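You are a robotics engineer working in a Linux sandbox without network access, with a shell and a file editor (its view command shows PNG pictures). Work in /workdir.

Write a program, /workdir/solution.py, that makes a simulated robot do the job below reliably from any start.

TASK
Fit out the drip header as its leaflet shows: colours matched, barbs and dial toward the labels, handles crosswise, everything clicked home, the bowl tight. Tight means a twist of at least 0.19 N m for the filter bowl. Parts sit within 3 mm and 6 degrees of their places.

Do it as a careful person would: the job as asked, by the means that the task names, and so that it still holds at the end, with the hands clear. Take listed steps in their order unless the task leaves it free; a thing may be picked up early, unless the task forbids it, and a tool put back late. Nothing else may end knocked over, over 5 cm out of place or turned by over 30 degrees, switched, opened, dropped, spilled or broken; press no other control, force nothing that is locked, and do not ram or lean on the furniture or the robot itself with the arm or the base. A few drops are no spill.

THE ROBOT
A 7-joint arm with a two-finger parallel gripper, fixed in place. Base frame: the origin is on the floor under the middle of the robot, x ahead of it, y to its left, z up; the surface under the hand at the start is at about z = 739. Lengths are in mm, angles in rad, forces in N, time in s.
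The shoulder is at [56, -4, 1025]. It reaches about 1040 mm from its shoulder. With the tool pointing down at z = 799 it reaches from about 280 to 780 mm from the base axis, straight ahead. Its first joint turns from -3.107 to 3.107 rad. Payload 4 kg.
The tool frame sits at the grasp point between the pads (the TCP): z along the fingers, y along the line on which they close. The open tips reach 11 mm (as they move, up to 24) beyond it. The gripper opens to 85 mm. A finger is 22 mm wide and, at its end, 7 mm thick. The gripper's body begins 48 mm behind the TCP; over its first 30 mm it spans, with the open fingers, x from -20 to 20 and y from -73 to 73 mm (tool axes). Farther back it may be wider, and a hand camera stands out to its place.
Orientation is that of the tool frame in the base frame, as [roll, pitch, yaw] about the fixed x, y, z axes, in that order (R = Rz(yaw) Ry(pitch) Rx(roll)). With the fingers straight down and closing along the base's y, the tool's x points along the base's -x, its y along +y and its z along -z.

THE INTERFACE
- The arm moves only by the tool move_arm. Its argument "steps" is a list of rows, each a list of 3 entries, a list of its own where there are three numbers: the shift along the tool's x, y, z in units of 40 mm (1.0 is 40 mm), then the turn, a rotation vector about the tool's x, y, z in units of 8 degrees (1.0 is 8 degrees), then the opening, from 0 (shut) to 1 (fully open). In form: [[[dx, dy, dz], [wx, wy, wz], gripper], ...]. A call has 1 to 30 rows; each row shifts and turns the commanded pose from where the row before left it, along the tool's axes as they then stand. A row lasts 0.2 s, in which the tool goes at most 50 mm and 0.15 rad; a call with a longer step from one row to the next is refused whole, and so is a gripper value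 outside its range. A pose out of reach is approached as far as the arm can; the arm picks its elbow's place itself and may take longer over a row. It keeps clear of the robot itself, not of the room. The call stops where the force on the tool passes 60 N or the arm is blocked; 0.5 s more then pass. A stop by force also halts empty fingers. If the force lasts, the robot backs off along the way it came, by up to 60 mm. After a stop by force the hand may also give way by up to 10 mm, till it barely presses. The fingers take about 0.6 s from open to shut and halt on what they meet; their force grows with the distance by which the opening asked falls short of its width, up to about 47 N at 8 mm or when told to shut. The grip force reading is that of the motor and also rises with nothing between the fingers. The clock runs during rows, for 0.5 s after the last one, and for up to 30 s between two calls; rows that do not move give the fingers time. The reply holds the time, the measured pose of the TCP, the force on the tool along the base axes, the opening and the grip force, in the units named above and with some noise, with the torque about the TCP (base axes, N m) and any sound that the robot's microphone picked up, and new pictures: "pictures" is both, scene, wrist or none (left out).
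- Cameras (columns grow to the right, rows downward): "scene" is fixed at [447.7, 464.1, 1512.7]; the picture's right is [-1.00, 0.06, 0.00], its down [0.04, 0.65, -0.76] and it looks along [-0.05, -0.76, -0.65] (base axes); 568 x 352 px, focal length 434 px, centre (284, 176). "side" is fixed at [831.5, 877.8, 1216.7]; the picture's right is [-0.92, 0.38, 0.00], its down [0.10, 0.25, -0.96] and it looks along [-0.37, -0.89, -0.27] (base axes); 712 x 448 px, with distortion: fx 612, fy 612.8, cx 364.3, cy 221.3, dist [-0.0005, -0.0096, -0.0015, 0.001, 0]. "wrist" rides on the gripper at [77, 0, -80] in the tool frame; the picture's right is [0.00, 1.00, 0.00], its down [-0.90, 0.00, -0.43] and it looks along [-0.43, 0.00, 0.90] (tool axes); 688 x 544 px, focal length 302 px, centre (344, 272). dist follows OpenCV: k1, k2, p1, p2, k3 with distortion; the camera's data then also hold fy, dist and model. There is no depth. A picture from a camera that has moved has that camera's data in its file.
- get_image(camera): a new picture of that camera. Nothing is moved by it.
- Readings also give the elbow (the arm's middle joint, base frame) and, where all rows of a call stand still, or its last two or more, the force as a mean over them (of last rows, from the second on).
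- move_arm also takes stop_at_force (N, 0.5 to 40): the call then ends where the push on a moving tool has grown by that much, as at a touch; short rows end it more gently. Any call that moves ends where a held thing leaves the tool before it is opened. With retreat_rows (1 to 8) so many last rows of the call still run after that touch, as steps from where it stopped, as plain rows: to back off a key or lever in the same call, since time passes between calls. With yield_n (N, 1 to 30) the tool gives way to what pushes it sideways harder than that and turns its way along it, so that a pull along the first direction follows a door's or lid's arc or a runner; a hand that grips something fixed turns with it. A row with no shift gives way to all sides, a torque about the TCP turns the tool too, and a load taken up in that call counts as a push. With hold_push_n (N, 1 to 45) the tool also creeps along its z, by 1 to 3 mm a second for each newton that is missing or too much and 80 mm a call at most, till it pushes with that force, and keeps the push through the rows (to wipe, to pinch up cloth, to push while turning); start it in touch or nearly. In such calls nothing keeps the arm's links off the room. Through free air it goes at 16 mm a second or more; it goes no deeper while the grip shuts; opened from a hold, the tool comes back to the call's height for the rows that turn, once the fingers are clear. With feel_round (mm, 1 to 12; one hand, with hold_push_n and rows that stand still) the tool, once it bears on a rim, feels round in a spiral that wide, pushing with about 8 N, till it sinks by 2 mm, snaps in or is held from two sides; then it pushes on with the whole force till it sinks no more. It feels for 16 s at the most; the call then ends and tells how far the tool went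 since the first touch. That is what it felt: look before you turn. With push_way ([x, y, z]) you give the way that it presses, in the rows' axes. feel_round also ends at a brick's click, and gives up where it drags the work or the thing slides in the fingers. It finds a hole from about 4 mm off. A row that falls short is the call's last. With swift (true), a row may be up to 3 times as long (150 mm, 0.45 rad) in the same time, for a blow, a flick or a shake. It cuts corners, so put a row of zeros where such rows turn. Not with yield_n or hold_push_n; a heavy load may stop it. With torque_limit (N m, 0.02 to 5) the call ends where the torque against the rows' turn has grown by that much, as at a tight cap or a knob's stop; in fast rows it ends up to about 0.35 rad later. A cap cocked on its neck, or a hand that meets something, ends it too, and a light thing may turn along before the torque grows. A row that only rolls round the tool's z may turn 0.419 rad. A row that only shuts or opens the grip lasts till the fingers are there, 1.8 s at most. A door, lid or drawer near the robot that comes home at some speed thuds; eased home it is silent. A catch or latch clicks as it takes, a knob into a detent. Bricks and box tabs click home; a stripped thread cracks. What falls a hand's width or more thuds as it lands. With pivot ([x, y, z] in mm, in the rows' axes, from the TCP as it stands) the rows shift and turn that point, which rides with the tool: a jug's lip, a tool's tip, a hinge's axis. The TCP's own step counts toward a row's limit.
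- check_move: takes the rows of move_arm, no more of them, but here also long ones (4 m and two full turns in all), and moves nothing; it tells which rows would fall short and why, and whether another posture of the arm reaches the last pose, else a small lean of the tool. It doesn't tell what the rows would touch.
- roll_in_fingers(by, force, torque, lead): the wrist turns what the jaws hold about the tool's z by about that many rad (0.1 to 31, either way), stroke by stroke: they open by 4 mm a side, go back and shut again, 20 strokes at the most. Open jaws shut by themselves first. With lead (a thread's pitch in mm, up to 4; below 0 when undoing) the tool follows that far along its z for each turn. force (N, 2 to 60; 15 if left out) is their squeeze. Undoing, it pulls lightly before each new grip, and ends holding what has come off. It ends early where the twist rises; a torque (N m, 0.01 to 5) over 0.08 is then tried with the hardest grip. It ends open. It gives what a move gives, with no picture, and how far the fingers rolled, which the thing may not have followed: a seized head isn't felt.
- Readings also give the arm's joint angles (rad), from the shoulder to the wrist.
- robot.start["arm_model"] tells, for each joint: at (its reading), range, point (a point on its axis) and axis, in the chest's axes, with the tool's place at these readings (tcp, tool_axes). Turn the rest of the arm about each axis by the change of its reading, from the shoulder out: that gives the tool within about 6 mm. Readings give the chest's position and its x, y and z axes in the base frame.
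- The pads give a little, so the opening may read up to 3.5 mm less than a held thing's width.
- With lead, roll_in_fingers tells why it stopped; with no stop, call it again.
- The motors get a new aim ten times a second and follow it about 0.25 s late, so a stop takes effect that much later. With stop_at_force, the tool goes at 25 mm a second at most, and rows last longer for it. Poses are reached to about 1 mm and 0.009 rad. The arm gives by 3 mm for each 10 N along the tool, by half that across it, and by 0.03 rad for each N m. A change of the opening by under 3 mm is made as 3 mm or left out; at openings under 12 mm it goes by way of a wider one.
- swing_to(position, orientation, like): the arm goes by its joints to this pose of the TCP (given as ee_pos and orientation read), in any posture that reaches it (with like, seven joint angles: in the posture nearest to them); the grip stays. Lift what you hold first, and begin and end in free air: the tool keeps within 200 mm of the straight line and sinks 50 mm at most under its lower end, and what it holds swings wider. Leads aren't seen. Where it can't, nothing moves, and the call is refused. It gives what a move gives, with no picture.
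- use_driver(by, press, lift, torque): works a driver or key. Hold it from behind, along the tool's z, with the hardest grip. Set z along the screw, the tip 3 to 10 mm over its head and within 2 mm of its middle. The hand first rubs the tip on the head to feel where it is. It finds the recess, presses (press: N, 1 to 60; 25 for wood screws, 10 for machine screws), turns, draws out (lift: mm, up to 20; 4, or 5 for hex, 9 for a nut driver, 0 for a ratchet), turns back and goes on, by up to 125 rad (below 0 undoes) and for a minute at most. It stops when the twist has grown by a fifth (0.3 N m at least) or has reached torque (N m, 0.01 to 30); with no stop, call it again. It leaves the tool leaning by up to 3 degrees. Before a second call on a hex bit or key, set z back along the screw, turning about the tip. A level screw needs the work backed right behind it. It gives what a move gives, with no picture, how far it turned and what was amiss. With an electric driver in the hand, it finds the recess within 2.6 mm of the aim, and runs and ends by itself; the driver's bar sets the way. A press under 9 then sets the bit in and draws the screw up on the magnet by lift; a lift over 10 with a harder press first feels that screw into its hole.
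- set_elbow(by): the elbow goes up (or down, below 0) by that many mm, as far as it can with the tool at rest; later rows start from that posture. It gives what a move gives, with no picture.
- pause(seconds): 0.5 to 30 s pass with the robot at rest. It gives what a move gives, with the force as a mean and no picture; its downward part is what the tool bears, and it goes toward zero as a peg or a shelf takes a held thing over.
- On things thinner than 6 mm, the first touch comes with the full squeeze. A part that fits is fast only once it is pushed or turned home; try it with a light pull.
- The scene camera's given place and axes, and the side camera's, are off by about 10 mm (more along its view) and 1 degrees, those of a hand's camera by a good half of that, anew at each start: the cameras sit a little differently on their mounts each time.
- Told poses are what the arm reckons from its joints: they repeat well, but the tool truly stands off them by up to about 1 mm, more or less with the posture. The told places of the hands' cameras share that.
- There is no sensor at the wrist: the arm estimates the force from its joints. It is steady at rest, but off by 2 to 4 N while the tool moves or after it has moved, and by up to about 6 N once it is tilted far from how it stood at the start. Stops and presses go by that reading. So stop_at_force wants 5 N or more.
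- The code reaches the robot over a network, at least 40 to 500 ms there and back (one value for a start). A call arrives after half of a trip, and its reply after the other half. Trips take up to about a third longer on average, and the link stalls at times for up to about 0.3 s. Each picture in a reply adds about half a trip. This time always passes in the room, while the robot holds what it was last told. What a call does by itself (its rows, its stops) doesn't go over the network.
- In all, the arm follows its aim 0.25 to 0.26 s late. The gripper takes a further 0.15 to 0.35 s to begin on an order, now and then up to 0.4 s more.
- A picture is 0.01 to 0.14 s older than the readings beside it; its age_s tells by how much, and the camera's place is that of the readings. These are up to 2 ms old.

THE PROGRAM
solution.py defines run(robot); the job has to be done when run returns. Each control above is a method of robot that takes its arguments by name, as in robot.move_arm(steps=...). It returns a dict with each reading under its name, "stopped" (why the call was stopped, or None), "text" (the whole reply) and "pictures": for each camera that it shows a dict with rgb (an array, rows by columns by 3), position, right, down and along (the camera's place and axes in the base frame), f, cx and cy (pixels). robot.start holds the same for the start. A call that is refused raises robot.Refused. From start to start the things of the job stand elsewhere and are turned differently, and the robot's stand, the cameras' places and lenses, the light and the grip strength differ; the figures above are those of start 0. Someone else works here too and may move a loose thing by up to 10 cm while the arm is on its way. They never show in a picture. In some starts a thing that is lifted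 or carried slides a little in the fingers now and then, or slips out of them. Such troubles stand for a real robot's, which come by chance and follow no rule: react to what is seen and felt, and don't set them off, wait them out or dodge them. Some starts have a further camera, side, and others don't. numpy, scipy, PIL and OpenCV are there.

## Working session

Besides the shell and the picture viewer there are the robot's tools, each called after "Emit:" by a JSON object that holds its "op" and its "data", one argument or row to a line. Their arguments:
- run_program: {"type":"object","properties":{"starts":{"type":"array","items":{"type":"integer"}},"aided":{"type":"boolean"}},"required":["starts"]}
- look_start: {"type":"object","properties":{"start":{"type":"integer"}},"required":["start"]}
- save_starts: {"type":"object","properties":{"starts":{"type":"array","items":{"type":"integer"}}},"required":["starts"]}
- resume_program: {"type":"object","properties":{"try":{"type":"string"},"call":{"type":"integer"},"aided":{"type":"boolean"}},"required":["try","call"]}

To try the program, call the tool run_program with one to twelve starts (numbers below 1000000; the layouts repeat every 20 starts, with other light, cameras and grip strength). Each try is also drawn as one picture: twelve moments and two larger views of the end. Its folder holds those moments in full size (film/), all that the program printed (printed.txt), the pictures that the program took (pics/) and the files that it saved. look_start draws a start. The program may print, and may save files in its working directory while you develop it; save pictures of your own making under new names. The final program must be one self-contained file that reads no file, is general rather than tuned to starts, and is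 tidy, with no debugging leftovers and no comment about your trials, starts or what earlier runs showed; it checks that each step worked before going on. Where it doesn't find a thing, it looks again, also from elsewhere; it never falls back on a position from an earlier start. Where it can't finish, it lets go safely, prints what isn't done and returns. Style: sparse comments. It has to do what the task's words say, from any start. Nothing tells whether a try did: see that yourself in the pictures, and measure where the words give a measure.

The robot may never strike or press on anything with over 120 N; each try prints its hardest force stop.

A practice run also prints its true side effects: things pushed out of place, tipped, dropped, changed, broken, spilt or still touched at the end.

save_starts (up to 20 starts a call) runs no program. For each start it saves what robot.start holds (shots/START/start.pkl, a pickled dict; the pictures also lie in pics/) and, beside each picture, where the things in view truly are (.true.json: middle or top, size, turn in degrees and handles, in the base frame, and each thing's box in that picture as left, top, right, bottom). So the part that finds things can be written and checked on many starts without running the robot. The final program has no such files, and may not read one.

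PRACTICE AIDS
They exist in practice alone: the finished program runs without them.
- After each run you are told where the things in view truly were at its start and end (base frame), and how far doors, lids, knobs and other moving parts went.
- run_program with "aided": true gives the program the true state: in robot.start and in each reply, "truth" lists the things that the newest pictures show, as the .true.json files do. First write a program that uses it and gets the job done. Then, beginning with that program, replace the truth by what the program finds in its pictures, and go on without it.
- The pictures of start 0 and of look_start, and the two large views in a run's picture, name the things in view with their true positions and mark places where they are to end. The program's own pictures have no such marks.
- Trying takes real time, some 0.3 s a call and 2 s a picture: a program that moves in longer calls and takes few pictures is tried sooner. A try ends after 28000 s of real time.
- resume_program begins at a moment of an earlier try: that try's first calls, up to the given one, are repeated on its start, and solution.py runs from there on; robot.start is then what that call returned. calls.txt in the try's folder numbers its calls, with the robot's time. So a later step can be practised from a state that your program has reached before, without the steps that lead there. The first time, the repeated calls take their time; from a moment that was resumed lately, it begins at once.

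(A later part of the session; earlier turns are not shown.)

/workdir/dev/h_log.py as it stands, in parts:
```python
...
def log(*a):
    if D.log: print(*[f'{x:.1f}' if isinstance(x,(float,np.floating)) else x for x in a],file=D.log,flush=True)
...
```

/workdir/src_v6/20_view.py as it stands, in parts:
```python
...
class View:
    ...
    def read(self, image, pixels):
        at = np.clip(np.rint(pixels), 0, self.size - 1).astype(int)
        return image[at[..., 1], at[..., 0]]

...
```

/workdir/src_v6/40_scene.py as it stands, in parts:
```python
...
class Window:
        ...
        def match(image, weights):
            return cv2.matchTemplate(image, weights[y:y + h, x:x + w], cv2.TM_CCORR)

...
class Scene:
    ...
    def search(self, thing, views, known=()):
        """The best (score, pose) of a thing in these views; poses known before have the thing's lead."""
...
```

```bash
cd /workdir; awk '/^## bowl/{f=1} f' runs/026_start89/log.txt | cut -c1-260 | head -30; for s in 85 86 87 88 90 91 92 93 94 95 96; do echo "= $s"; awk '/^## bowl/{f=1} f' runs/026_start$s/log.txt | grep -E "plan|TROUBLE|^##" | cut -c1-160; done; cat dev/drops.py
```

```text
## bowl c888 t1644 pic183 cpu125
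  plan bowl s7.0 12/15 w50 tcp[-0.4 14.7 60.1] open68 up-0.05 cpu1.5
  hover pic184 moved [ 1.4  0.1 -0.7] apart 3.7 score 0.82  
  down pic185 moved [ 0.2 -0.2  0. ] apart 0.8 score 0.66  
  picked gap 49.9 edges 277
  hold pic187  
  let go -1.9
## bowl c907 t1678 pic187 cpu127
  plan bowl s4.0 45/45 w50 tcp[ 0.   7.2 77.6] open68 up0.00 cpu0.9
  hover pic188 moved [ 2.7 -3.1 -0.5] apart 6.9 score 0.86  
  down pic189 moved [-0.  -0.3 -0.1] apart 0.4 score 0.81  
  picked gap 49.3 edges 290
    REFUSED swing_to it found no way there; nothing [-0.61, 1.1, -0.02, 0.96, -0.79, 1.3, 2.0] [-0.63, 1.04, 0.01, 0.91, -0.77, 1.41, -1.18]
    c921 t1713 foot [-238.    99.3   83. ] F [1. 0. 1.] gap 38.1 stopped: the held thing left the tool; the commanded pose is now the measured one
  TROUBLE <run_path>.Trouble: the arm stopped on its way: the held thing left the tool; the commanded pose is now the measured one @ ['new', 'advance', 'carry_out', 'carry', 'go_near', 'travel']
  let go 82.8
    c922 t1715 foot [-237.9   99.3   82.6] F [1. 0. 1.] gap 62.0 heard: thud, thud
    c923 t1718 ('stop_at_force', 25) tcp [-173.5   68.7  180.8] F [ 2. -2. -0.] gap 62.0 heard: thud, thud
## bowl c923 t1718 pic190 cpu129
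  STUDY bowl pic191-193 t1740 cpu2 -0.58>0.26 LOST 
  STUDY bowl pic209-211 t1825 cpu3 0.07>0.21 LOST 
  TROUBLE <run_path>.Stuck: the bowl is nowhere to be seen @ ['new', 'advance', 'find']
## bowl c976 t1845 pic214 cpu137
  STUDY bowl pic231-233 t1941 cpu2 -0.49>0.38 LOST 
  TROUBLE <run_path>.Stuck: the bowl is nowhere to be seen @ ['new', 'advance', 'find']
## bowl c1021 t1950 pic235 cpu144
  STUDY bowl pic252-254 t2045 cpu2 -0.18>0.22 LOST 
  TROUBLE <run_path>.Stuck: the bowl is nowhere to be seen @ ['new', 'advance', 'find']
END t2057 cpu149 calls1068 pics256 ['bowl']
= 85
## bowl c751 t1405 pic147 cpu94
  plan bowl s4.6 35/60 w50 tcp[-2.9  8.4 55.3] open68 up-0.03 cpu1.3
## bowl c775 t1450 pic151 cpu96
  plan bowl F0.6 0/0 w50 tcp[ 0.   0.  71.4] open68 up1.00 cpu0.7
## bowl c806 t1506 pic157 cpu98
= 86
## bowl c953 t1785 pic196 cpu118
  plan bowl s4.1 37/52 w50 tcp[ 0.4  8.1 62.8] open68 up0.01 cpu0.8
## bowl c974 t1831 pic200 cpu120
  plan bowl F0.6 0/0 w50 tcp[ 0.   0.  77.8] open68 up1.00 cpu0.6
## bowl c1003 t1886 pic206 cpu122
= 87
## bowl c749 t1277 pic148 cpu88
  plan bowl s4.7 32/60 w50 tcp[-0.1  8.9 61.7] open68 up-0.03 cpu0.8
## bowl c773 t1320 pic152 cpu90
  plan bowl F0.6 0/0 w50 tcp[ 0.   0.  71.4] open68 up1.00 cpu0.5
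## bowl c798 t1376 pic158 cpu92
= 88
## bowl c819 t1519 pic168 cpu104
  plan bowl s6.0 19/82 w50 tcp[ 2.5  9.9 65.3] open68 up-0.08 cpu0.8
## bowl c842 t1564 pic172 cpu106
  plan bowl F0.6 0/0 w50 tcp[ 0.   0.  71.4] open68 up1.00 cpu0.6
## bowl c869 t1613 pic178 cpu107
= 90
## bowl c766 t1457 pic154 cpu101
  plan bowl s7.0 13/16 w50 tcp[ 1.1 14.7 60.1] open68 up-0.04 cpu1.5
## bowl c787 t1494 pic158 cpu105
  plan bowl s4.0 45/45 w50 tcp[ 0.   7.2 77.6] open68 up0.00 cpu1.0
## bowl c811 t1547 pic162 cpu107
  plan bowl F1.6 15/15 w50 tcp[-2.7  0.  66.5] open68 up1.00 cpu1.3
## bowl c841 t1609 pic168 cpu109
= 91
## bowl c758 t1153 pic150 cpu93
  plan bowl s4.1 39/52 w50 tcp[-0.1  8.1 70.2] open68 up-0.02 cpu0.7
## bowl c781 t1185 pic154 cpu95
  plan bowl F0.7 0/0 w50 tcp[ 0.   0.  71.4] open68 up1.00 cpu0.6
## bowl c807 t1222 pic160 cpu97
= 92
## bowl c747 t1229 pic145 cpu93
  plan bowl s7.0 5/8 w50 tcp[-0.5 19.1 61.5] open68 up-0.04 cpu1.4
## bowl c764 t1256 pic149 cpu95
  plan bowl s4.0 45/45 w50 tcp[ 0.   7.2 77.6] open68 up0.00 cpu0.8
## bowl c788 t1303 pic153 cpu97
  plan bowl F0.6 0/0 w50 tcp[ 0.   0.  71.4] open68 up1.00 cpu0.6
## bowl c811 t1339 pic159 cpu98
= 93
## bowl c835 t1471 pic168 cpu111
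  plan bowl s4.1 40/52 w50 tcp[ 0.3  8.1 76.6] open68 up-0.03 cpu1.0
## bowl c855 t1513 pic172 cpu113
  plan bowl F0.6 0/0 w50 tcp[ 0.   0.  71.4] open68 up1.00 cpu0.8
## bowl c884 t1556 pic178 cpu115
= 94
## bowl c770 t1303 pic152 cpu91
  plan bowl s5.2 10/82 w50 tcp[ 1.5 19.  66.5] open68 up-0.05 cpu0.7
## bowl c793 t1340 pic156 cpu93
  plan bowl F0.8 0/0 w50 tcp[ 0.   0.  71.4] open68 up1.00 cpu0.4
## bowl c819 t1393 pic162 cpu95
= 95
## bowl c752 t1477 pic148 cpu86
  plan bowl s4.1 49/45 w50 tcp[ 0.1  7.2 77.6] open68 up-0.07 cpu0.9
## bowl c772 t1514 pic152 cpu88
  plan bowl F0.6 0/0 w50 tcp[ 0.   0.  71.4] open68 up1.00 cpu0.7
## bowl c799 t1556 pic158 cpu90
= 96
## bowl c796 t1351 pic158 cpu113
  plan bowl s7.1 13/15 w50 tcp[ 0.2 14.7 60.1] open68 up-0.03 cpu1.4
## bowl c817 t1385 pic162 cpu116
  plan bowl s4.0 45/45 w50 tcp[ 0.   7.2 77.6] open68 up0.00 cpu0.9
## bowl c837 t1430 pic166 cpu118
  plan bowl F0.6 0/0 w50 tcp[ 0.   0.  71.4] open68 up1.00 cpu0.7
## bowl c867 t1482 pic172 cpu120
import re,sys,glob
import numpy as np
rows=[]
for f in sorted(sum([glob.glob(f'/workdir/runs/{r}_start*/log.txt') for r in sys.argv[1:]],[])):
    L=open(f).read().split('\n'); part=None
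    for i,l in enumerate(L):
        if l.startswith('  plan'): part=re.match(r'  plan (.*?) (?:none|[Fs]\d)',l).group(1)
        m=re.search(r'INJECTED drop mode (\d) \[(.*?)\]',l) or re.search(r'(c\d+) t\d+.*? foot \[(.*?)\].*left the tool',l)
        if m:
            p=np.array(m.group(2).split(),float); nxt=next((x for x in L[i:] if 'STUDY '+part in x),'')
            t=re.search(r'true \[(.*?)\].*tilt (\d+)',nxt)
            if t:
                q=np.array(t.group(1).split(),float); rows.append((part.split()[-1],m.group(1)[0],f.split('/')[-2][4:].replace('start','s'),p.round().astype(int).tolist(),q.round().astype(int).tolist(),round(np.hypot(*(p-q)[:2])),'t'+t.group(2),'LOST' if 'LOST' in nxt else re.search(r'>(\S+)',nxt).group(1),re.search(r'err (\[.*?\])',nxt).group(1)))
for r in sorted(rows): print(*r)
```

View /workdir/runs/026_start89/film.png

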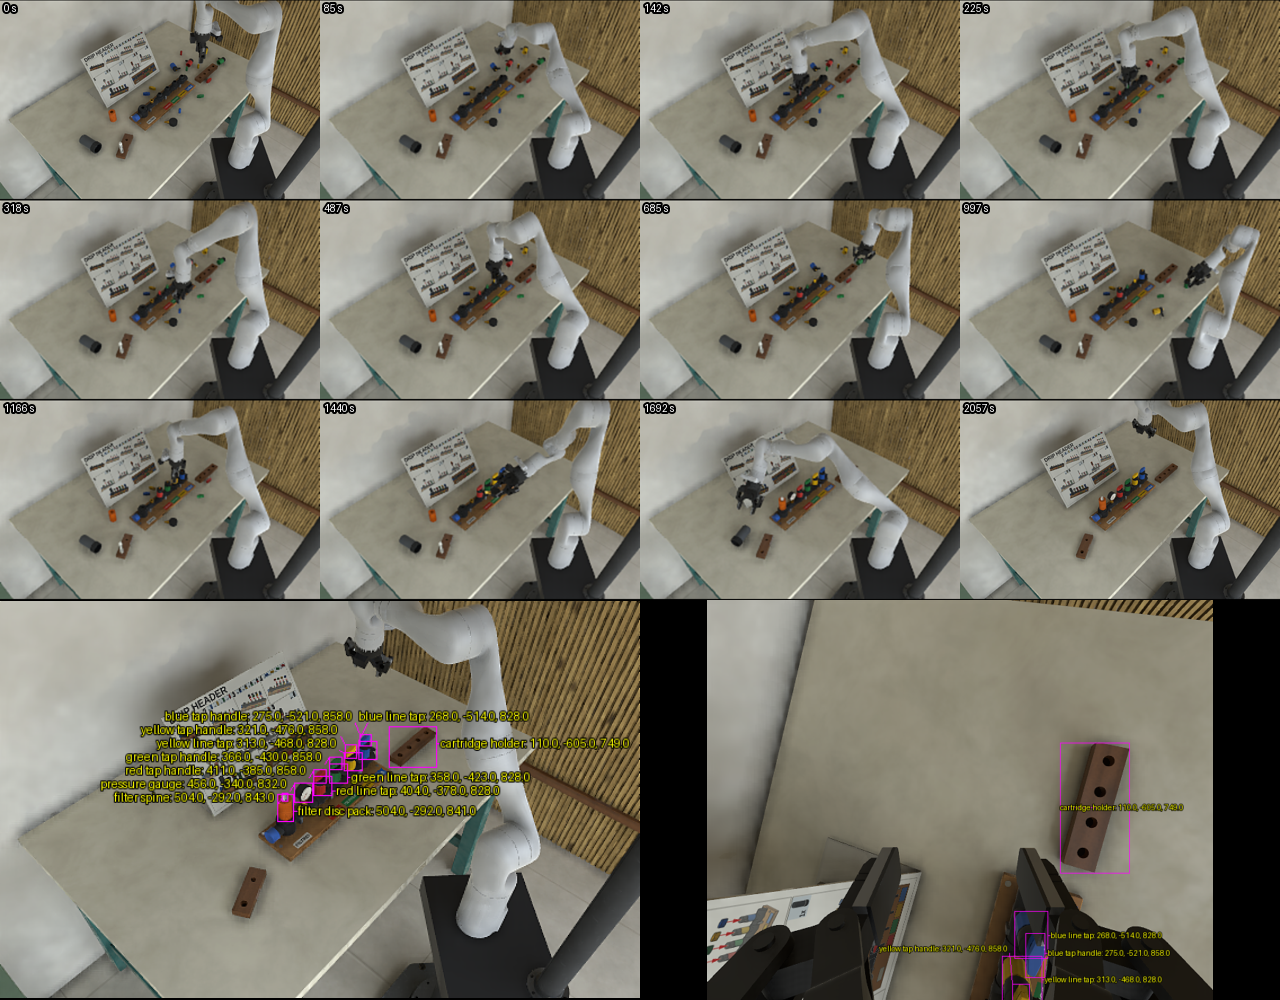

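```bash
cd /workdir && grep -hE "TROUBLE|NOT in|SWEEP|REPLAN|SLID|UNSEEN|LOST" runs/026_start*/log.txt | sed -E 's/pic[0-9-]+//; s/@.*//' | cut -c1-120 | sort | uniq -c | sort -rn | head -70; python3 - <<'EOF'
import re,glob,collections
C=collections.Counter(); N=0
for f in sorted(glob.glob('/workdir/runs/026_start*/log.txt')):
    N+=1; part=None
    for l in open(f):
        if l.startswith('  plan'): part=re.match(r'  plan (.*?) (?:none|[Fs]\d)',l).group(1).split()[-1]
        if l.startswith('  picked'): C[part]+=1
print({k:round(v/N,2) for k,v in C.items()},sum(C.values())/N)
EOF
```

```text
      7   NOT in foot 71.8
      5   TROUBLE <run_path>.Trouble: the arm stopped: stopped in row 3: the held thing left the tool; the commanded pose is now
      5   TROUBLE <run_path>.Trouble: the arm stopped on its way: the held thing left the tool; the commanded pose is now the me
      5   NOT in foot 72.0
      4   NOT in foot 71.7
      4   NOT in foot 71.6
      4   NOT in foot 71.4
      4   NOT in foot 117.8
      3   hold  SLID [-1.  0.  0.] [0. 0. 0.] 
      3   TROUBLE <run_path>.Stuck: the bowl is nowhere to be seen 
      3   NOT in foot 72.1
      3   NOT in foot 71.9
      3   NOT in foot 118.0
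      2   hold  SLID [ 0.  0. -2.] [0. 0. 0.] 
      2   NOT in foot 70.9
      2   NOT in foot 70.4
      2   NOT in foot 117.7
      1   hover  moved [0. 0. 0.] apart 0.0 score 0.67  REPLAN
      1   hover  moved [-25.7 -46.9  -0. ] apart 54.6 score 0.73  REPLAN
      1   hold  SLID [0.1 0.  0. ] [0.  2.9 0. ] 
      1   hold  SLID [-8.3 -0.   6.6] [ 0.  -5.7  0. ] 
      1   hold  SLID [-6.8 -0.  -8.2] [-0.  17.2 -0. ] 
      1   hold  SLID [-0.3  0.   1. ] [-0.   2.9 -0. ] 
      1   hold  SLID [-0. -0.  0.] [-0.   0.   3.4] 
      1   hold  SLID [-0.  0.  0.] [-5.9 -0.   3.5] 
      1   hold  SLID [ 0.8 -0.  -1.3] [-0.  -2.9 -0. ] 
      1   TROUBLE <run_path>.Trouble: the fingers missed the red handle 
      1   TROUBLE <run_path>.Trouble: the arm stopped on its way: stopped in row 4: the held thing left the tool; the commanded 
      1   TROUBLE <run_path>.Trouble: the arm stopped on its way: stopped in row 1: the held thing left the tool; the commanded 
      1   TROUBLE <run_path>.Trouble: it has turned in the fingers 
      1   STUDY bowl  t2045 cpu2 -0.18>0.22 LOST 
      1   STUDY bowl  t1941 cpu2 -0.49>0.38 LOST 
      1   STUDY bowl  t1825 cpu3 0.07>0.21 LOST 
      1   STUDY bowl  t1740 cpu2 -0.58>0.26 LOST 
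      1   NOT in foot 72.6
      1   NOT in foot 72.2
      1   NOT in foot 71.5
      1   NOT in foot 71.2
      1   NOT in foot 70.7
      1   NOT in foot 70.6
      1   NOT in foot 70.3
      1   NOT in foot 70.1
      1   NOT in foot 70.0
      1   NOT in foot 69.7
      1   NOT in foot 69.4
      1   NOT in foot 69.0
      1   NOT in foot 68.5
      1   NOT in foot 118.3
      1   NOT in foot 118.2
      1   NOT in foot 117.9
      1   NOT in foot 117.2
{'cartridge': 4.58, 'tap': 9.25, 'handle': 4.75, 'gauge': 1.5, 'spine': 1.0, 'pack': 1.17, 'bowl': 2.25} 24.5
```

```bash
cd /workdir && python3 - <<'EOF'
import re,glob
import numpy as np
rows=[]
for f in sorted(sum([glob.glob(f'/workdir/runs/{r}_start*/log.txt') for r in ('011','013','021','022','025','026')],[])):
    L=open(f).read().split('\n'); part=None
    for i,l in enumerate(L):
        if l.startswith('  plan'): part=re.match(r'  plan (.*?) (?:none|[Fs]\d)',l).group(1); kind=re.search(r' ([Fs])\d',l); kind=kind and kind.group(1)
        m=re.search(r'(c\d+) t\d+.*? foot \[(.*?)\].*left the tool',l)
        if m:
            p=np.array(m.group(2).split(),float); nxt=next((x for x in L[i:] if 'STUDY '+part in x and 'LOST' not in x),'')
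            t=re.search(r' \[(.*?)\] rv',nxt)
            q=np.array(t.group(1).split(),float) if t else np.full(3,999.)
            rows.append((part.split()[-1],kind,f.split('/')[-2].replace('start','s'),p.round().astype(int).tolist(),q.round().astype(int).tolist(),round(np.hypot(*(p-q)[:2]))))
for r in sorted(rows): print(*r)
EOF
```

```text
bowl F 022_s67 [-49, -181, 74] [-7, -165, 29] 45
bowl s 026_s89 [-238, 99, 83] [999, 999, 999] 1530
cartridge F 011_s13 [291, -65, 13] [999, 999, 999] 1278
cartridge F 011_s22 [268, -12, 104] [999, 999, 999] 1248
cartridge F 011_s32 [479, 51, 94] [999, 999, 999] 1082
cartridge F 021_s64 [467, 41, 99] [502, 38, 7] 36
cartridge F 022_s67 [485, -226, 74] [472, -263, 7] 40
cartridge F 026_s89 [510, 14, 76] [526, 54, 7] 42
cartridge F 026_s93 [459, 68, 82] [499, 60, 7] 41
cartridge F 026_s96 [326, 178, 75] [325, 178, 0] 1
gauge s 011_s10 [166, -144, 86] [999, 999, 999] 1414
gauge s 011_s10 [171, -186, 86] [999, 999, 999] 1446
handle s 025_s81 [265, -166, 84] [222, -95, 8] 83
handle s 026_s86 [114, -180, 75] [65, -255, 6] 90
pack F 021_s60 [60, -96, 127] [138, -177, 16] 112
pack F 026_s88 [103, -99, 77] [99, -142, 18] 43
tap F 021_s62 [580, -181, 75] [597, -172, 0] 19
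tap F 021_s64 [353, 96, 108] [344, 97, 17] 9
tap F 026_s88 [154, 98, 83] [195, 122, 18] 48
tap s 011_s10 [472, 154, 91] [999, 999, 999] 996
tap s 011_s22 [430, 119, 148] [999, 999, 999] 1048
tap s 013_s55 [344, -212, 87] [401, -154, 16] 81
tap s 013_s55 [441, 136, 80] [363, 253, 17] 140
tap s 013_s55 [480, -104, 93] [403, -169, 49] 100
tap s 022_s67 [284, 118, 92] [201, 117, 17] 84
tap s 022_s67 [475, 57, 97] [499, 56, 16] 24
tap s 022_s68 [421, 177, 90] [315, 83, 16] 142
tap s 022_s69 [627, -61, 36] [618, -60, 16] 9
tap s 025_s74 [84, 75, 97] [32, 61, 22] 53
tap s 025_s74 [173, -144, 150] [96, -45, 67] 125
tap s 025_s74 [521, 48, 92] [544, 23, 18] 34
tap s 025_s81 [569, 149, 87] [999, 999, 999] 953
tap s 025_s83 [280, -179, 51] [355, -115, 17] 98
tap s 026_s86 [517, 57, 85] [525, 54, 17] 8
tap s 026_s89 [407, -216, 77] [190, -191, 18] 218
tap s 026_s89 [626, -60, 36] [618, -60, 17] 7
tap s 026_s90 [639, 150, 80] [613, 83, 18] 72
tap s 026_s96 [249, -175, 90] [228, -138, 17] 43
```

```bash
cd /workdir && cat src/10_arm.py; sed -n 1,96p src/00_base.py; cat dev/sim.py
```

```text
class Kinematics:
    """The arm's joints: where a posture puts the tool, and the postures that reach a tool pose."""
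    UPPER, FORE, HAND = 420.8, 314.3, 309.5
    SWIVELS = np.linspace(-0.9, 0.9, 7)

    def __init__(self, start):
        model = start['arm_model']
        chest = pose(np.array(start['chest axes']).T, start['chest position'])
        self.rest = np.array(model['at'])
        self.range = np.array(model['range'])
        self.points = apply(chest, model['point'])
        self.axes = unit(np.array(model['axis']) @ chest[:3, :3].T)
        self.tool = chest @ pose(np.array(model['tool_axes']).T, model['tcp'])
        self.shoulder = np.array([*self.points[0, :2], self.points[1, 2]])

    def chain(self, q):
        """The tool's pose and its Jacobian, in metres and rad."""
        T, points, axes = np.eye(4), [], []
        for point, axis, change in zip(self.points, self.axes, q - self.rest):
            points.append(apply(T, point))
            axes.append(T[:3, :3] @ axis)
            R = rot(axis * change)
            T = T @ pose(R, point - R @ point)
        T = T @ self.tool
        return T, np.hstack([np.cross(axes, T[:3, 3] - points) / 1000, axes]).T

    def forward(self, q):
        return self.chain(q)[0]

    def track(self, q, goal):
        """The posture that a straight move from this one ends in, or None where it can't be made."""
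        for _ in range(40):
            T, J = self.chain(q)
            error = np.concatenate([(goal[:3, 3] - T[:3, 3]) / 1000, rotvec(goal[:3, :3] @ T[:3, :3].T)])
            if np.abs(error).max() < 3e-4:
                return q if q[3] > 0.14 else None
            step = J.T @ np.linalg.solve(J @ J.T + 1e-6 * np.eye(6), error)
            q = q + step * min(1, 0.15 / np.abs(step).max())
            if (q < self.range[:, 0]).any() or (q > self.range[:, 1]).any():
                return None
        return None

    def postures(self, poses):
        """For each pose, rough joint angles at each swivel of the elbow and either way of the wrist, and their strain."""
        line = poses[:, None, :3, 3] - self.HAND * poses[:, None, :3, 2] - self.shoulder
        reach = np.linalg.norm(line, axis=-1, keepdims=True)
        along, span = line / reach, reach.clip(120, self.UPPER + self.FORE - 0.1)
        up = unit(EZ - along * along[..., 2:])
        a = (self.UPPER ** 2 - self.FORE ** 2 + span ** 2) / (2 * span)
        out = np.cos(self.SWIVELS)[:, None] * up + np.sin(self.SWIVELS)[:, None] * np.cross(along, up)
        upper = (a * along + np.sqrt(self.UPPER ** 2 - a ** 2) * out) / self.UPPER
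        ahead = np.where((upper * along)[..., :2].sum(-1) < 0, -1, 1)
        q1, q2 = np.arctan2(ahead * upper[..., 1], ahead * upper[..., 0]), ahead * np.arccos(upper[..., 2].clip(-1, 1))
        R = self._zy(q1, q2)
        fore = np.einsum('...ji,...j->...i', R, unit(line - self.UPPER * upper))
        q3, q4 = -np.arctan2(fore[..., 1], fore[..., 0]), np.arccos(fore[..., 2].clip(-1, 1))
        M = (R @ self._zy(-q3, q4)).swapaxes(-1, -2) @ (poses[:, None, :3, :3] * [-1, -1, 1])
        q5, q7 = -np.arctan2(M[..., 1, 2], M[..., 0, 2]), -np.arctan2(M[..., 2, 1], -M[..., 2, 0])
        q6 = np.arccos(M[..., 2, 2].clip(-1, 1))
        q = np.concatenate([np.stack([q1, q2, q3, q4, q5, q6, q7], -1),
                            np.stack([q1, q2, q3, q4, wrap(q5 + np.pi), -q6, wrap(q7 + np.pi)], -1)], 1)
        margin = np.minimum(q - self.range[:, 0], self.range[:, 1] - q).min(-1)
        reach, singular = reach[..., 0], np.exp(-(q[..., 5] / 0.3) ** 2) * np.sin(q[..., 4]) ** 2
        strain = (0.5 * np.tile(self.SWIVELS, 2) ** 2 + 0.05 * (q[..., 4] ** 2 + q[..., 2] ** 2) + 0.02 * q[..., 6] ** 2
                  + 12 * np.maximum(0.35 - margin, 0) ** 2 + np.maximum(reach - 710, 0) / 15 + 2 * singular)
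        return q, np.where((margin > 0.04) & (reach < self.UPPER + self.FORE - 2), strain, np.inf)

    def easiest(self, *poses):
        """The least strained posture for the first pose from which straight moves reach the others, or None."""
        q, strain = self.postures(np.array(poses))
        worst = strain.max(0)
        for k in np.argsort(worst)[:np.isfinite(worst).sum()]:
            joints = self.track(q[0, k], poses[0])
            if joints is not None and all(self.track(joints, T) is not None for T in poses[1:]):
                return joints
        return None

    @staticmethod
    def _zy(a, b):
        ca, sa, cb, sb = np.cos(a), np.sin(a), np.cos(b), np.sin(b)
        return np.stack([ca * cb, -sa, ca * sb, sa * cb, ca, sa * sb, -sb, 0 * a, cb], -1).reshape(*a.shape, 3, 3)
"""Fits out the drip header: cartridges, taps, handles, gauge, spine, disc pack and bowl, in the leaflet's order.

Lengths are in mm and angles in rad. A pose is a 4x4 matrix in the base frame unless it says otherwise.
"""
import collections
import contextlib
import functools
import itertools

import cv2
import numpy as np
from scipy.linalg import block_diag
from scipy.ndimage import maximum_filter
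from scipy.spatial import ConvexHull
from scipy.spatial.distance import cdist
from scipy.spatial.transform import Rotation

EX, EY, EZ = np.eye(3)
DEG = np.pi / 180
TABLE = 739.0


class Trouble(Exception):
    """A step did not work."""


class Stuck(Trouble):
    """There is no step left to try."""


def unit(v):
    v = np.asarray(v, float)
    return v / np.maximum(np.linalg.norm(v, axis=-1, keepdims=True), 1e-9)


def rot(vector):
    return cv2.Rodrigues(np.asarray(vector, float))[0]


def rotvec(R):
    return cv2.Rodrigues(np.ascontiguousarray(R))[0][:, 0]


def pose(R=None, t=(0, 0, 0)):
    T = np.eye(4)
    T[:3, 3] = t
    if R is not None:
        T[:3, :3] = R
    return T


def inv(T):
    return pose(T[:3, :3].T, -T[:3, :3].T @ T[:3, 3])


def apply(T, points):
    return np.asarray(points, float) @ T[:3, :3].T + T[:3, 3]


def shifted(T, by):
    return pose(T[:3, :3], T[:3, 3] + by)


def turn(angle, axis=EZ):
    return pose(rot(angle * np.asarray(axis, float)))


def nudge(six):
    return pose(rot(six[3:]), six[:3])


def between(A, B, share):
    return pose(rot(share * rotvec(B[:3, :3] @ A[:3, :3].T)) @ A[:3, :3], A[:3, 3] + share * (B[:3, 3] - A[:3, 3]))


def wrap(angle, period=2 * np.pi):
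    return (angle + period / 2) % period - period / 2


def heading(v):
    return float(np.arctan2(v[1], v[0]))


def level(angle):
    return np.array([np.cos(angle), np.sin(angle), 0.0])


def angle_between(a, b):
    return float(np.arccos(np.clip(unit(a) @ unit(b), -1, 1)))


def frame(z, y, t=(0, 0, 0)):
    """The pose with this z axis whose y axis lies nearest to the one given."""
    z = unit(z)
    x = unit(np.cross(y, z))
    return pose(np.column_stack([x, np.cross(z, x), z]), t)
# offline stand-in: sim.py [-v] [-t] starts...   (-t: troubles)
exec(open('/workdir/dev/L.py').read())
import traceback
RGB={'wood':(120,75,45),'black':(48,52,58),'grey':(75,85,97),'white':(215,222,235),'pale':(205,212,225),'red':(170,35,35),'green':(30,130,60),'yellow':(190,155,25),'blue':(35,75,170),'orange':(205,90,25),'print':(170,178,190)}
LOOSE={'cartridge':59,'tap':60,'handle':112,'gauge':58.5,'spine':59.5,'disc pack':70,'bowl':67}
def load_scene(s,noise=0,rng=None):
    H,eye,white,L,th=pickle.load(open(f'/workdir/dev/scene_{s}.pkl','rb')); sc=Scene(H,list(COLOURS)); sc.leaflet=Solid(L,'print'); sc.white=np.array([140,140,128.])
    for t in sc.things:
        T=th[str(t)][0]
        if not isinstance(t,Spine): T=shifted(T,(TABLE-apply(T,t.corners)[:,2].min())*EZ)
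        t.put(shifted(T,rng.normal(0,noise,3)*[1,1,0]) if noise else T,EXPECTED)
    return sc,eye
class Sim:
    class Refused(Exception): pass
    def __init__(s,n,troubles=False,verbose=False):
        s.start=pickle.load(open(f'/workdir/shots/{n%20}/start.pkl','rb')); s.K=Kinematics(s.start); s.q=np.array(s.start['joint angles']); s.gap=85.; s.t=0
        s.W,s.eye=load_scene(n); s.held=None; s.rng=np.random.default_rng(n); s.tr=troubles; s.v=verbose; s.home=set(); s.notes=[]; s.pics=0; s.moved=set(); s.heard=''
    def note(s,*a):
        m=' '.join(map(str,a)); 
        if not s.notes or s.notes[-1].split('|')[0]!=m.split('|')[0]: s.notes.append(m); log('   !',m)
    def rep(s,st=None):
        T=s.K.forward(s.q); h,s.heard=s.heard,''
        return {'ee_pos':T[:3,3],'orientation':Rotation.from_matrix(T[:3,:3]).as_euler('xyz'),'joint angles':s.q.copy(),'finger_gap':s.gap,'wrist_force':[0,0,0],'ft_torque':[0,0,0],'stopped':st,'text':h,'time':s.t}
    def get_image(s,camera):
        s.t+=.3; s.pics+=1; T=s.K.forward(s.q); C=T@s.eye; M=T@MOUNT; o=C[:3,3]; f=302; h,w=272,344
        u,v=np.meshgrid((np.arange(w)*2+.5-343.5)/f,(np.arange(h)*2+.5-271.5)/f); rays=np.stack([u,v,u*0+1],-1)@C[:3,:3].T
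        depth=np.where(rays[...,2]<-.01,(TABLE-o[2])/np.minimum(rays[...,2],-.01),1e5); im=np.where(s.W.on_table(o+rays*depth[...,None],-12)[...,None],[140,140,128.],[190,190,190.])
        own=[(x,t) for t in s.W.things for x in t.solids]+[(x,None) for x in s.W.fixed+s.W.labels+[s.W.leaflet]+placed(finger_solids(round(s.gap)),T)]
        for so,t in own:
            c=(so.corners-o)@C[:3,:3]
            if c[:,2].max()<5: continue
            if c[:,2].min()<5: x0,x1,y0,y1=0,w,0,h
            else:
                p=(c[:,:2]/c[:,2:]*f+[344,272])/2; x0,y0=np.clip(p.min(0)-1,0,[w,h]).astype(int); x1,y1=np.clip(p.max(0)+2,0,[w,h]).astype(int)
            if x1<=x0 or y1<=y0: continue
            r=rays[y0:y1,x0:x1]; d=so.crossing(o,o+r.reshape(-1,3)).reshape(r.shape[:2]); m=(d<depth[y0:y1,x0:x1])&(d>0)
            if not m.any(): continue
            col=np.ones((m.sum(),1))*RGB[so.colour]
            if t is not None and t.shadings:
                P=apply(inv(t.pose),o+r[m]*d[m,None])
                if isinstance(t,Bowl): col[P[:,2]<28]*=.75
                if isinstance(t,Spine): col[(P[:,2]>20)&(P[:,2]<80)&(np.arctan2(P[:,1],P[:,0])%(np.pi/2)<.4)]*=.35
                if isinstance(t,Handle): col[(P[:,2]<.1)&(np.abs(P[:,:2]).max(1)<3.7)]*=.4
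            depth[y0:y1,x0:x1][m]=d[m]; im[y0:y1,x0:x1][m]=col
        im=cv2.GaussianBlur(cv2.resize(im.astype(np.uint8),(688,544)),(0,0),.8); s.im=im
        truth=[{'name':tname(t),'centre':apply(t.pose,(t.corners.max(0)+t.corners.min(0))/2),'yaw':heading(t.pose[:3,0])/DEG,'tilt':round(np.arccos(np.clip(t.pose[2,2],-1,1))/DEG)} for t in s.W.parts]
        return {'truth':truth,'time':s.t,'pictures':{'wrist':{'rgb':im,'position':M[:3,3],'right':M[:3,0],'down':M[:3,1],'along':M[:3,2],'f':f,'cx':344,'cy':272}}}
    def floor(s,p,P):
        off=apply(inv(s.W.header),P[:3,3])-[p.x,0,0]; d=np.hypot(*off[:2])
        if P[2,2]>.98 and d<10: return TABLE+((p.seat if p in s.home else LOOSE[p.name]) if d<1.3 or off[2]<p.rim-2 else p.rim)
        return TABLE+P[2,3]-apply(P,p.corners)[:,2].min()
    def fall(s,p):
        spot=p.last*[1,1,0]+TABLE*EZ
        for k in range(200):
            T=p.resting(p.rests[s.rng.integers(len(p.rests))] if not isinstance(p,(Gauge,Tap,Bowl,Spine)) else p.rests[1],s.rng.uniform(0,6.3),spot+s.rng.normal(0,40+k,3)*[1,1,0])
            if s.W.on_table(T[:3,3],30) and clearance(T,p.balls,s.W.solids(p))>8: break
        p.put(T)
    def visit(s,q):
        T=s.K.forward(q); s.q=q
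        if isinstance(s.held,(Pack,Cartridge)) and (T@s.hold)[2,2]<-.5: s.hold=s.held.flipped(s.hold)
        if s.held: s.held.put(T@s.hold)
        for name,sol in [('fixed',s.W.fixed+[s.W.leaflet])]+[(str(t),t.solids) for t in s.W.things if t is not s.held]:
            c=clearance(T,hand_balls(round(s.gap)),sol,1)
            if c<(-.2 if s.gap>1 else -2): s.note('hand hits',name,'|',round(c,1),'t',round(s.t))
            if s.held and not(np.hypot(*(s.held.pose[:2,3]-s.W.seat(s.held)[:2,3]))<6 or isinstance(s.held,Spine) and 'rack' in name):
                c=clearance(s.held.pose,s.held.balls,sol,1)
                if c<-1: s.note(s.held,'hits',name,'|',round(c,1),'t',round(s.t))
        if lowest(T,hand_balls(round(s.gap)))<TABLE-.3: s.note('hand hits table |',round(lowest(T,hand_balls(round(s.gap)))-TABLE,1),round(s.t))
        if s.tr:
            for p in s.W.near(T[:3,3],170,s.held):
                if p not in s.moved and not isinstance(p,Spine):
                    s.moved.add(p)
                    if s.rng.random()<.12:
                        for k in range(50):
                            N=p.on_spot(turn(s.rng.uniform(0,6.3))@p.pose,p.last*[1,1,0]+TABLE*EZ+level(s.rng.uniform(0,6.3))*s.rng.uniform(40,100))
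                            if s.W.on_table(N[:3,3],40) and clearance(N,p.balls,s.W.solids(p))>15: p.put(N); s.note('MOVED',p); break
            if s.held and s.held.pose[2,3]>TABLE+100 and T[2,3]>TABLE+140 and not s.W.in_seat(s.held,s.held.pose):
                r=s.rng.random()
                if r<.004: p,s.held=s.held,None; s.gap=0; s.fall(p); s.note('DROPPED',p); return 'the held thing left the tool'
                if r<.008: s.hold=pose(t=-T[2,:3]*[1,0,1]*s.rng.uniform(2,5))@turn(s.rng.normal(0,.04),EY)@s.hold; s.note('SLID',s.held)
    def swing_to(s,position,orientation,like):
        a,b=s.q,np.array(like); d=np.abs(b-a).max(); s.t+=2+d/.45
        for q in np.linspace(a,b,int(d*8)+2)[1:]:
            if st:=s.visit(q): return s.rep(st)
        return s.rep()
    def pause(s,seconds): s.t+=seconds; return s.rep()
    def fingers(s,g,T):
        if s.held and g>s.gap+2:
            p,s.held=s.held,None; z=s.floor(p,p.pose)
            if s.W.in_seat(p,p.pose): p.put(frame(EZ,p.pose[:3,1],[*s.W.seat(p)[:2,3],p.pose[2,3] if isinstance(p,Cartridge) else z]))
            elif p.pose[2,3]-z>6: s.note('let fall',p,round(p.pose[2,3]-z)); s.fall(p)
            else: p.put(p.on_spot(frame(EZ,p.pose[:3,1]) if p.pose[2,2]>.95 else p.pose,p.last*[1,1,0]+TABLE*EZ))
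        if not s.held and g<s.gap-2:
            for p in s.W.parts:
                for l in p.grips+([GripLine(p.middle-7*EX,p.middle+7*EX,p.height,[EZ])] if p.end_face else []) if p.pose is not None else ():
                    P=apply(inv(T)@p.pose,np.linspace(l.start,l.end,20)); tip=fingertip(l.width); m=(np.abs(P[:,0])<12)&(P[:,2]<tip+1)&(P[:,2]>tip-38)&(np.abs(P[:,1])<s.gap/2-l.width/2+1)
                    if m.any() and g<l.width and (l.ways is None or max(abs((inv(T)@p.pose)[1,:3]@w) for w in l.ways)>.95):
                        s.held,s.hold=p,inv(T)@p.pose; s.hold[1,3]-=P[m,1].mean(); s.gap=l.width-1.2; s.home.discard(p); return
        if not s.held: s.gap=g
    def bottom(s,T):
        "how far the tool may sink"
        if s.held: P=T@s.hold; return P[2,3]-s.floor(s.held,P),s.held
        for p in s.W.parts:
            tip=apply(T,(0,0,fingertip(s.gap)-1.3))
            if abs(s.gap-p.press_gap)<2 and s.W.in_seat(p,p.pose) and np.hypot(*(tip-p.pose[:3,3])[:2])<4 and abs(tip[2]-p.pose[2,3]-p.height+p.stem)<9: return tip[2]-p.pose[2,3]-p.height+p.stem,p
        return 1e3,None
    def move_arm(s,steps,stop_at_force=None,hold_push_n=None,feel_round=None,**k):
        assert 1<=len(steps)<=30
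        T=s.K.forward(s.q); s.t+=.8
        for d,w,g in steps:
            assert np.linalg.norm(d)*40<=50 and np.linalg.norm(w)*8*DEG<=.15 and 0<=g<=1,(d,w)
            if hold_push_n: d=[0,0,0]
            N=T@pose(rot(np.array(w)*8*DEG),np.array(d)*40); s.t+=max(.2,np.linalg.norm(d)*40/25 if stop_at_force else 0); st=None
            if hold_push_n:
                if feel_round and s.held:
                    off=(s.W.seat(s.held)[:3,3]-(N@s.hold)[:3,3])*[1,1,0]; s.t+=3
                    if np.linalg.norm(off)<feel_round+1: N=shifted(N,off)
                room,p=s.bottom(N)
                if p and hold_push_n>=28 and room<3 and s.W.in_seat(p,p.pose) and p not in s.home:
                    s.home.add(p); s.heard='heard: snap' if p.clicks else ''
                    if not s.held: p.put(shifted(p.pose,(p.seat+TABLE-p.pose[2,3])*EZ))
                N=shifted(N,-min(s.bottom(N)[0],40 if feel_round else 6)*EZ)
            room,p=s.bottom(N)
            if room<-.1 and N[2,3]<T[2,3]-.01:
                N=shifted(N,-room*EZ); st='force'
                if not stop_at_force: s.note('unguarded contact',p,round(room,1))
            if isinstance(s.held,Bowl) and s.W.in_seat(s.held,s.held.pose) and s.held.pose[2,3]<TABLE+67.5 and N[2,3]>T[2,3]+1: return s.rep('force')
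            T=N; q=s.K.track(s.q,T)
            if q is None: s.note('row short |',round(s.t)); return s.rep('short')
            s.fingers(g*85,T)
            if st:=s.visit(q) or st: return s.rep(st)
        return s.rep()
    def roll_in_fingers(s,**k):
        s.t+=80; b=s.W.parts[-1]; b.put(shifted(b.pose,(TABLE+59-b.pose[2,3])*EZ)); s.home.add(b); return s.rep('the twist at the wrist rose')
exec(open('/workdir/dev/h_log.py').read())
def one(n,tr,v):
    r=Sim(n,tr,v); D.log=open(f'/tmp/sim_{n}.txt','w'); D.quiet=True; D.n=D.pic=0
    P=Pilot(Spy(r)); P.scene,P.eye=load_scene(n,1.0,r.rng); P.watching=True; t0=time.process_time()
    try:
        with contextlib.redirect_stdout(open(os.devnull,'w')): Job(P).do()
    except Exception: traceback.print_exc()
    bad=[str(p) for p in r.W.parts if not(r.W.true_to_seat(p) and (p in r.home or isinstance(p,Pack)))]
    L=open(f'/tmp/sim_{n}.txt').read()
    odd=collections.Counter(m[:60] for m in re.findall(r'plan (.*? (?:none|F(?:[4-9]|\d\d)\.\d \S+|s(?:9|\d\d)\.\d \S+))',L)+re.findall(r'Trouble: (.*) @',L)+re.findall('not picked|SLID|pressed|update|STUDY|SWEEP|LOST',L))
    print(f'== {n} t{r.t:.0f} cpu{time.process_time()-t0:.0f} pics{r.pics}','BAD '+str(bad[:3]) if bad else 'ok',dict(odd),r.notes[:12],flush=True)
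    return r,P
if __name__=='__main__':
    for n in [int(a) for a in sys.argv[1:] if a.isdigit()]: r,P=one(n,'-t' in sys.argv,'-v' in sys.argv)
```

```bash
cd /workdir && cat runs/023_start79/printed.txt; grep -n -i "left the tool" runs/023_start79/calls.txt | head; tail -n +1 runs/023_start79/calls.txt | sed -n '1,3p' | cut -c1-200; python3 dev/drops.py 012 009 2>/dev/null | cut -c1-150 | grep -E "bowl|pack|spine"; cat dev/h_drop.py
```

```text
gauge: the arm stopped: stopped in row 3: the held thing left the tool; the commanded pose is now the measured one
gauge: the gauge is not seen in its seat
disc pack: the arm stopped on its way: stopped in row 4: the held thing left the tool; the commanded pose is now the measured one
bowl: the bowl is nowhere to be seen
bowl: the bowl is nowhere to be seen
bowl: the bowl is nowhere to be seen
bowl: the bowl is nowhere to be seen
Not fitted: bowl
1 4.3 s swing_to
2 4.4 s get_image
3 8.2 s swing_to
bowl 0 s9 [-200, 60, 76] [-274, 12, 27] 89 t92 0.85 [-0.9 -2.1 -0.5]
bowl 1 s7 [20, -181, 61] [22, -221, 53] 40 t0 0.76 [-0.4 -1.1  1.2]
bowl 2 s3 [10, -180, 51] [-76, -140, 27] 94 t92 0.89 [-0.4 -0.3 -0.4]
bowl c s1 [-88, 102, 101] [-294, 471, 27] 422 t92 0.63 [ 0.2 -0.2 -1. ]
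bowl c s3 [-52, -182, 75] [-195, -286, 27] 177 t92 0.80 [ 0.3  0.  -0.8]
pack 0 s9 [-124, 100, 74] [-91, 74, 17] 42 t90 0.95 [-0.8 -1.2 -1. ]
pack 1 s3 [16, -44, 184] [12, -42, 47] 4 t0 0.72 [ 1.2 -1.  -0.1]
pack 1 s7 [34, -31, 185] [41, -1215, -723] 1184 t90 LOST [  -8.3 1184.5  770. ]
pack c s1 [5, 5, 172] [59, 176, 17] 179 t90 0.85 [ 0.3 -0.2 -1.1]
spine 1 s1 [7, -30, 118] [-102, -400, -710] 386 t124 LOST [109.  370.4 771. ]
spine 1 s3 [-35, 3, 118] [-96, 103, 8] 117 t90 0.91 [ 0.8 -1.9  0.4]
spine 1 s7 [-16, -22, 118] [-51, -155, 8] 137 t90 0.88 [-0.4 -1.9 -0.3]
spine 2 s9 [0, 0, 108] [-200, 8, 8] 200 t90 LOST [199.5  -7.5  96. ]
N=int(os.getcwd().split('start')[-1].split('_')[0]); RNG=np.random.default_rng(N); DROPPED=set()
def do(self):
    log(f'surveyed t{D.t:.0f} missing',[str(t) for t in self.scene.things if t.pose is None])
    cols=COLOURS[N%3:N%3+(1 if N%2 else 2)]; rest=(Spine,Pack,Bowl) if N%2 else (Gauge,)
    for thing in self.scene.things:
        with contextlib.suppress(Trouble): find(self.pilot,thing)
    for _, parts in itertools.groupby(self.scene.parts, type):
        self.fit([p for p in parts if p.colour in cols or isinstance(p,rest)])
Job.do=do
TRIES=9
_carry=Hand.carry
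def carry(self,goal):
    p=self.pilot.held
    if p in DROPPED or (not self.scene.in_seat(p,goal) and RNG.random()<.6): return _carry(self,goal)
    DROPPED.add(p); mode=RNG.choice(3,p=[.3,.55,.15])
    if mode: _carry(self,goal)
    for k in range(20*(mode==1)):
        T=shifted(self.arm.tool,10*EZ+level(RNG.uniform(0,6.3))*RNG.uniform(12,70))
        if all(clearance(between(self.arm.tool,T,s),self.pilot.load(),self.pilot.obstacles(p))>8 for s in (.5,1)): self.move(T); break
    log('  INJECTED drop mode',mode,rel(self.arm.tool@self.pilot.hold))
    self.arm.set_gap(min(self.grasp.width+15,85)); self.arm.set_gap(0)
    raise Trouble('practice drop')
Hand.carry=carry
```

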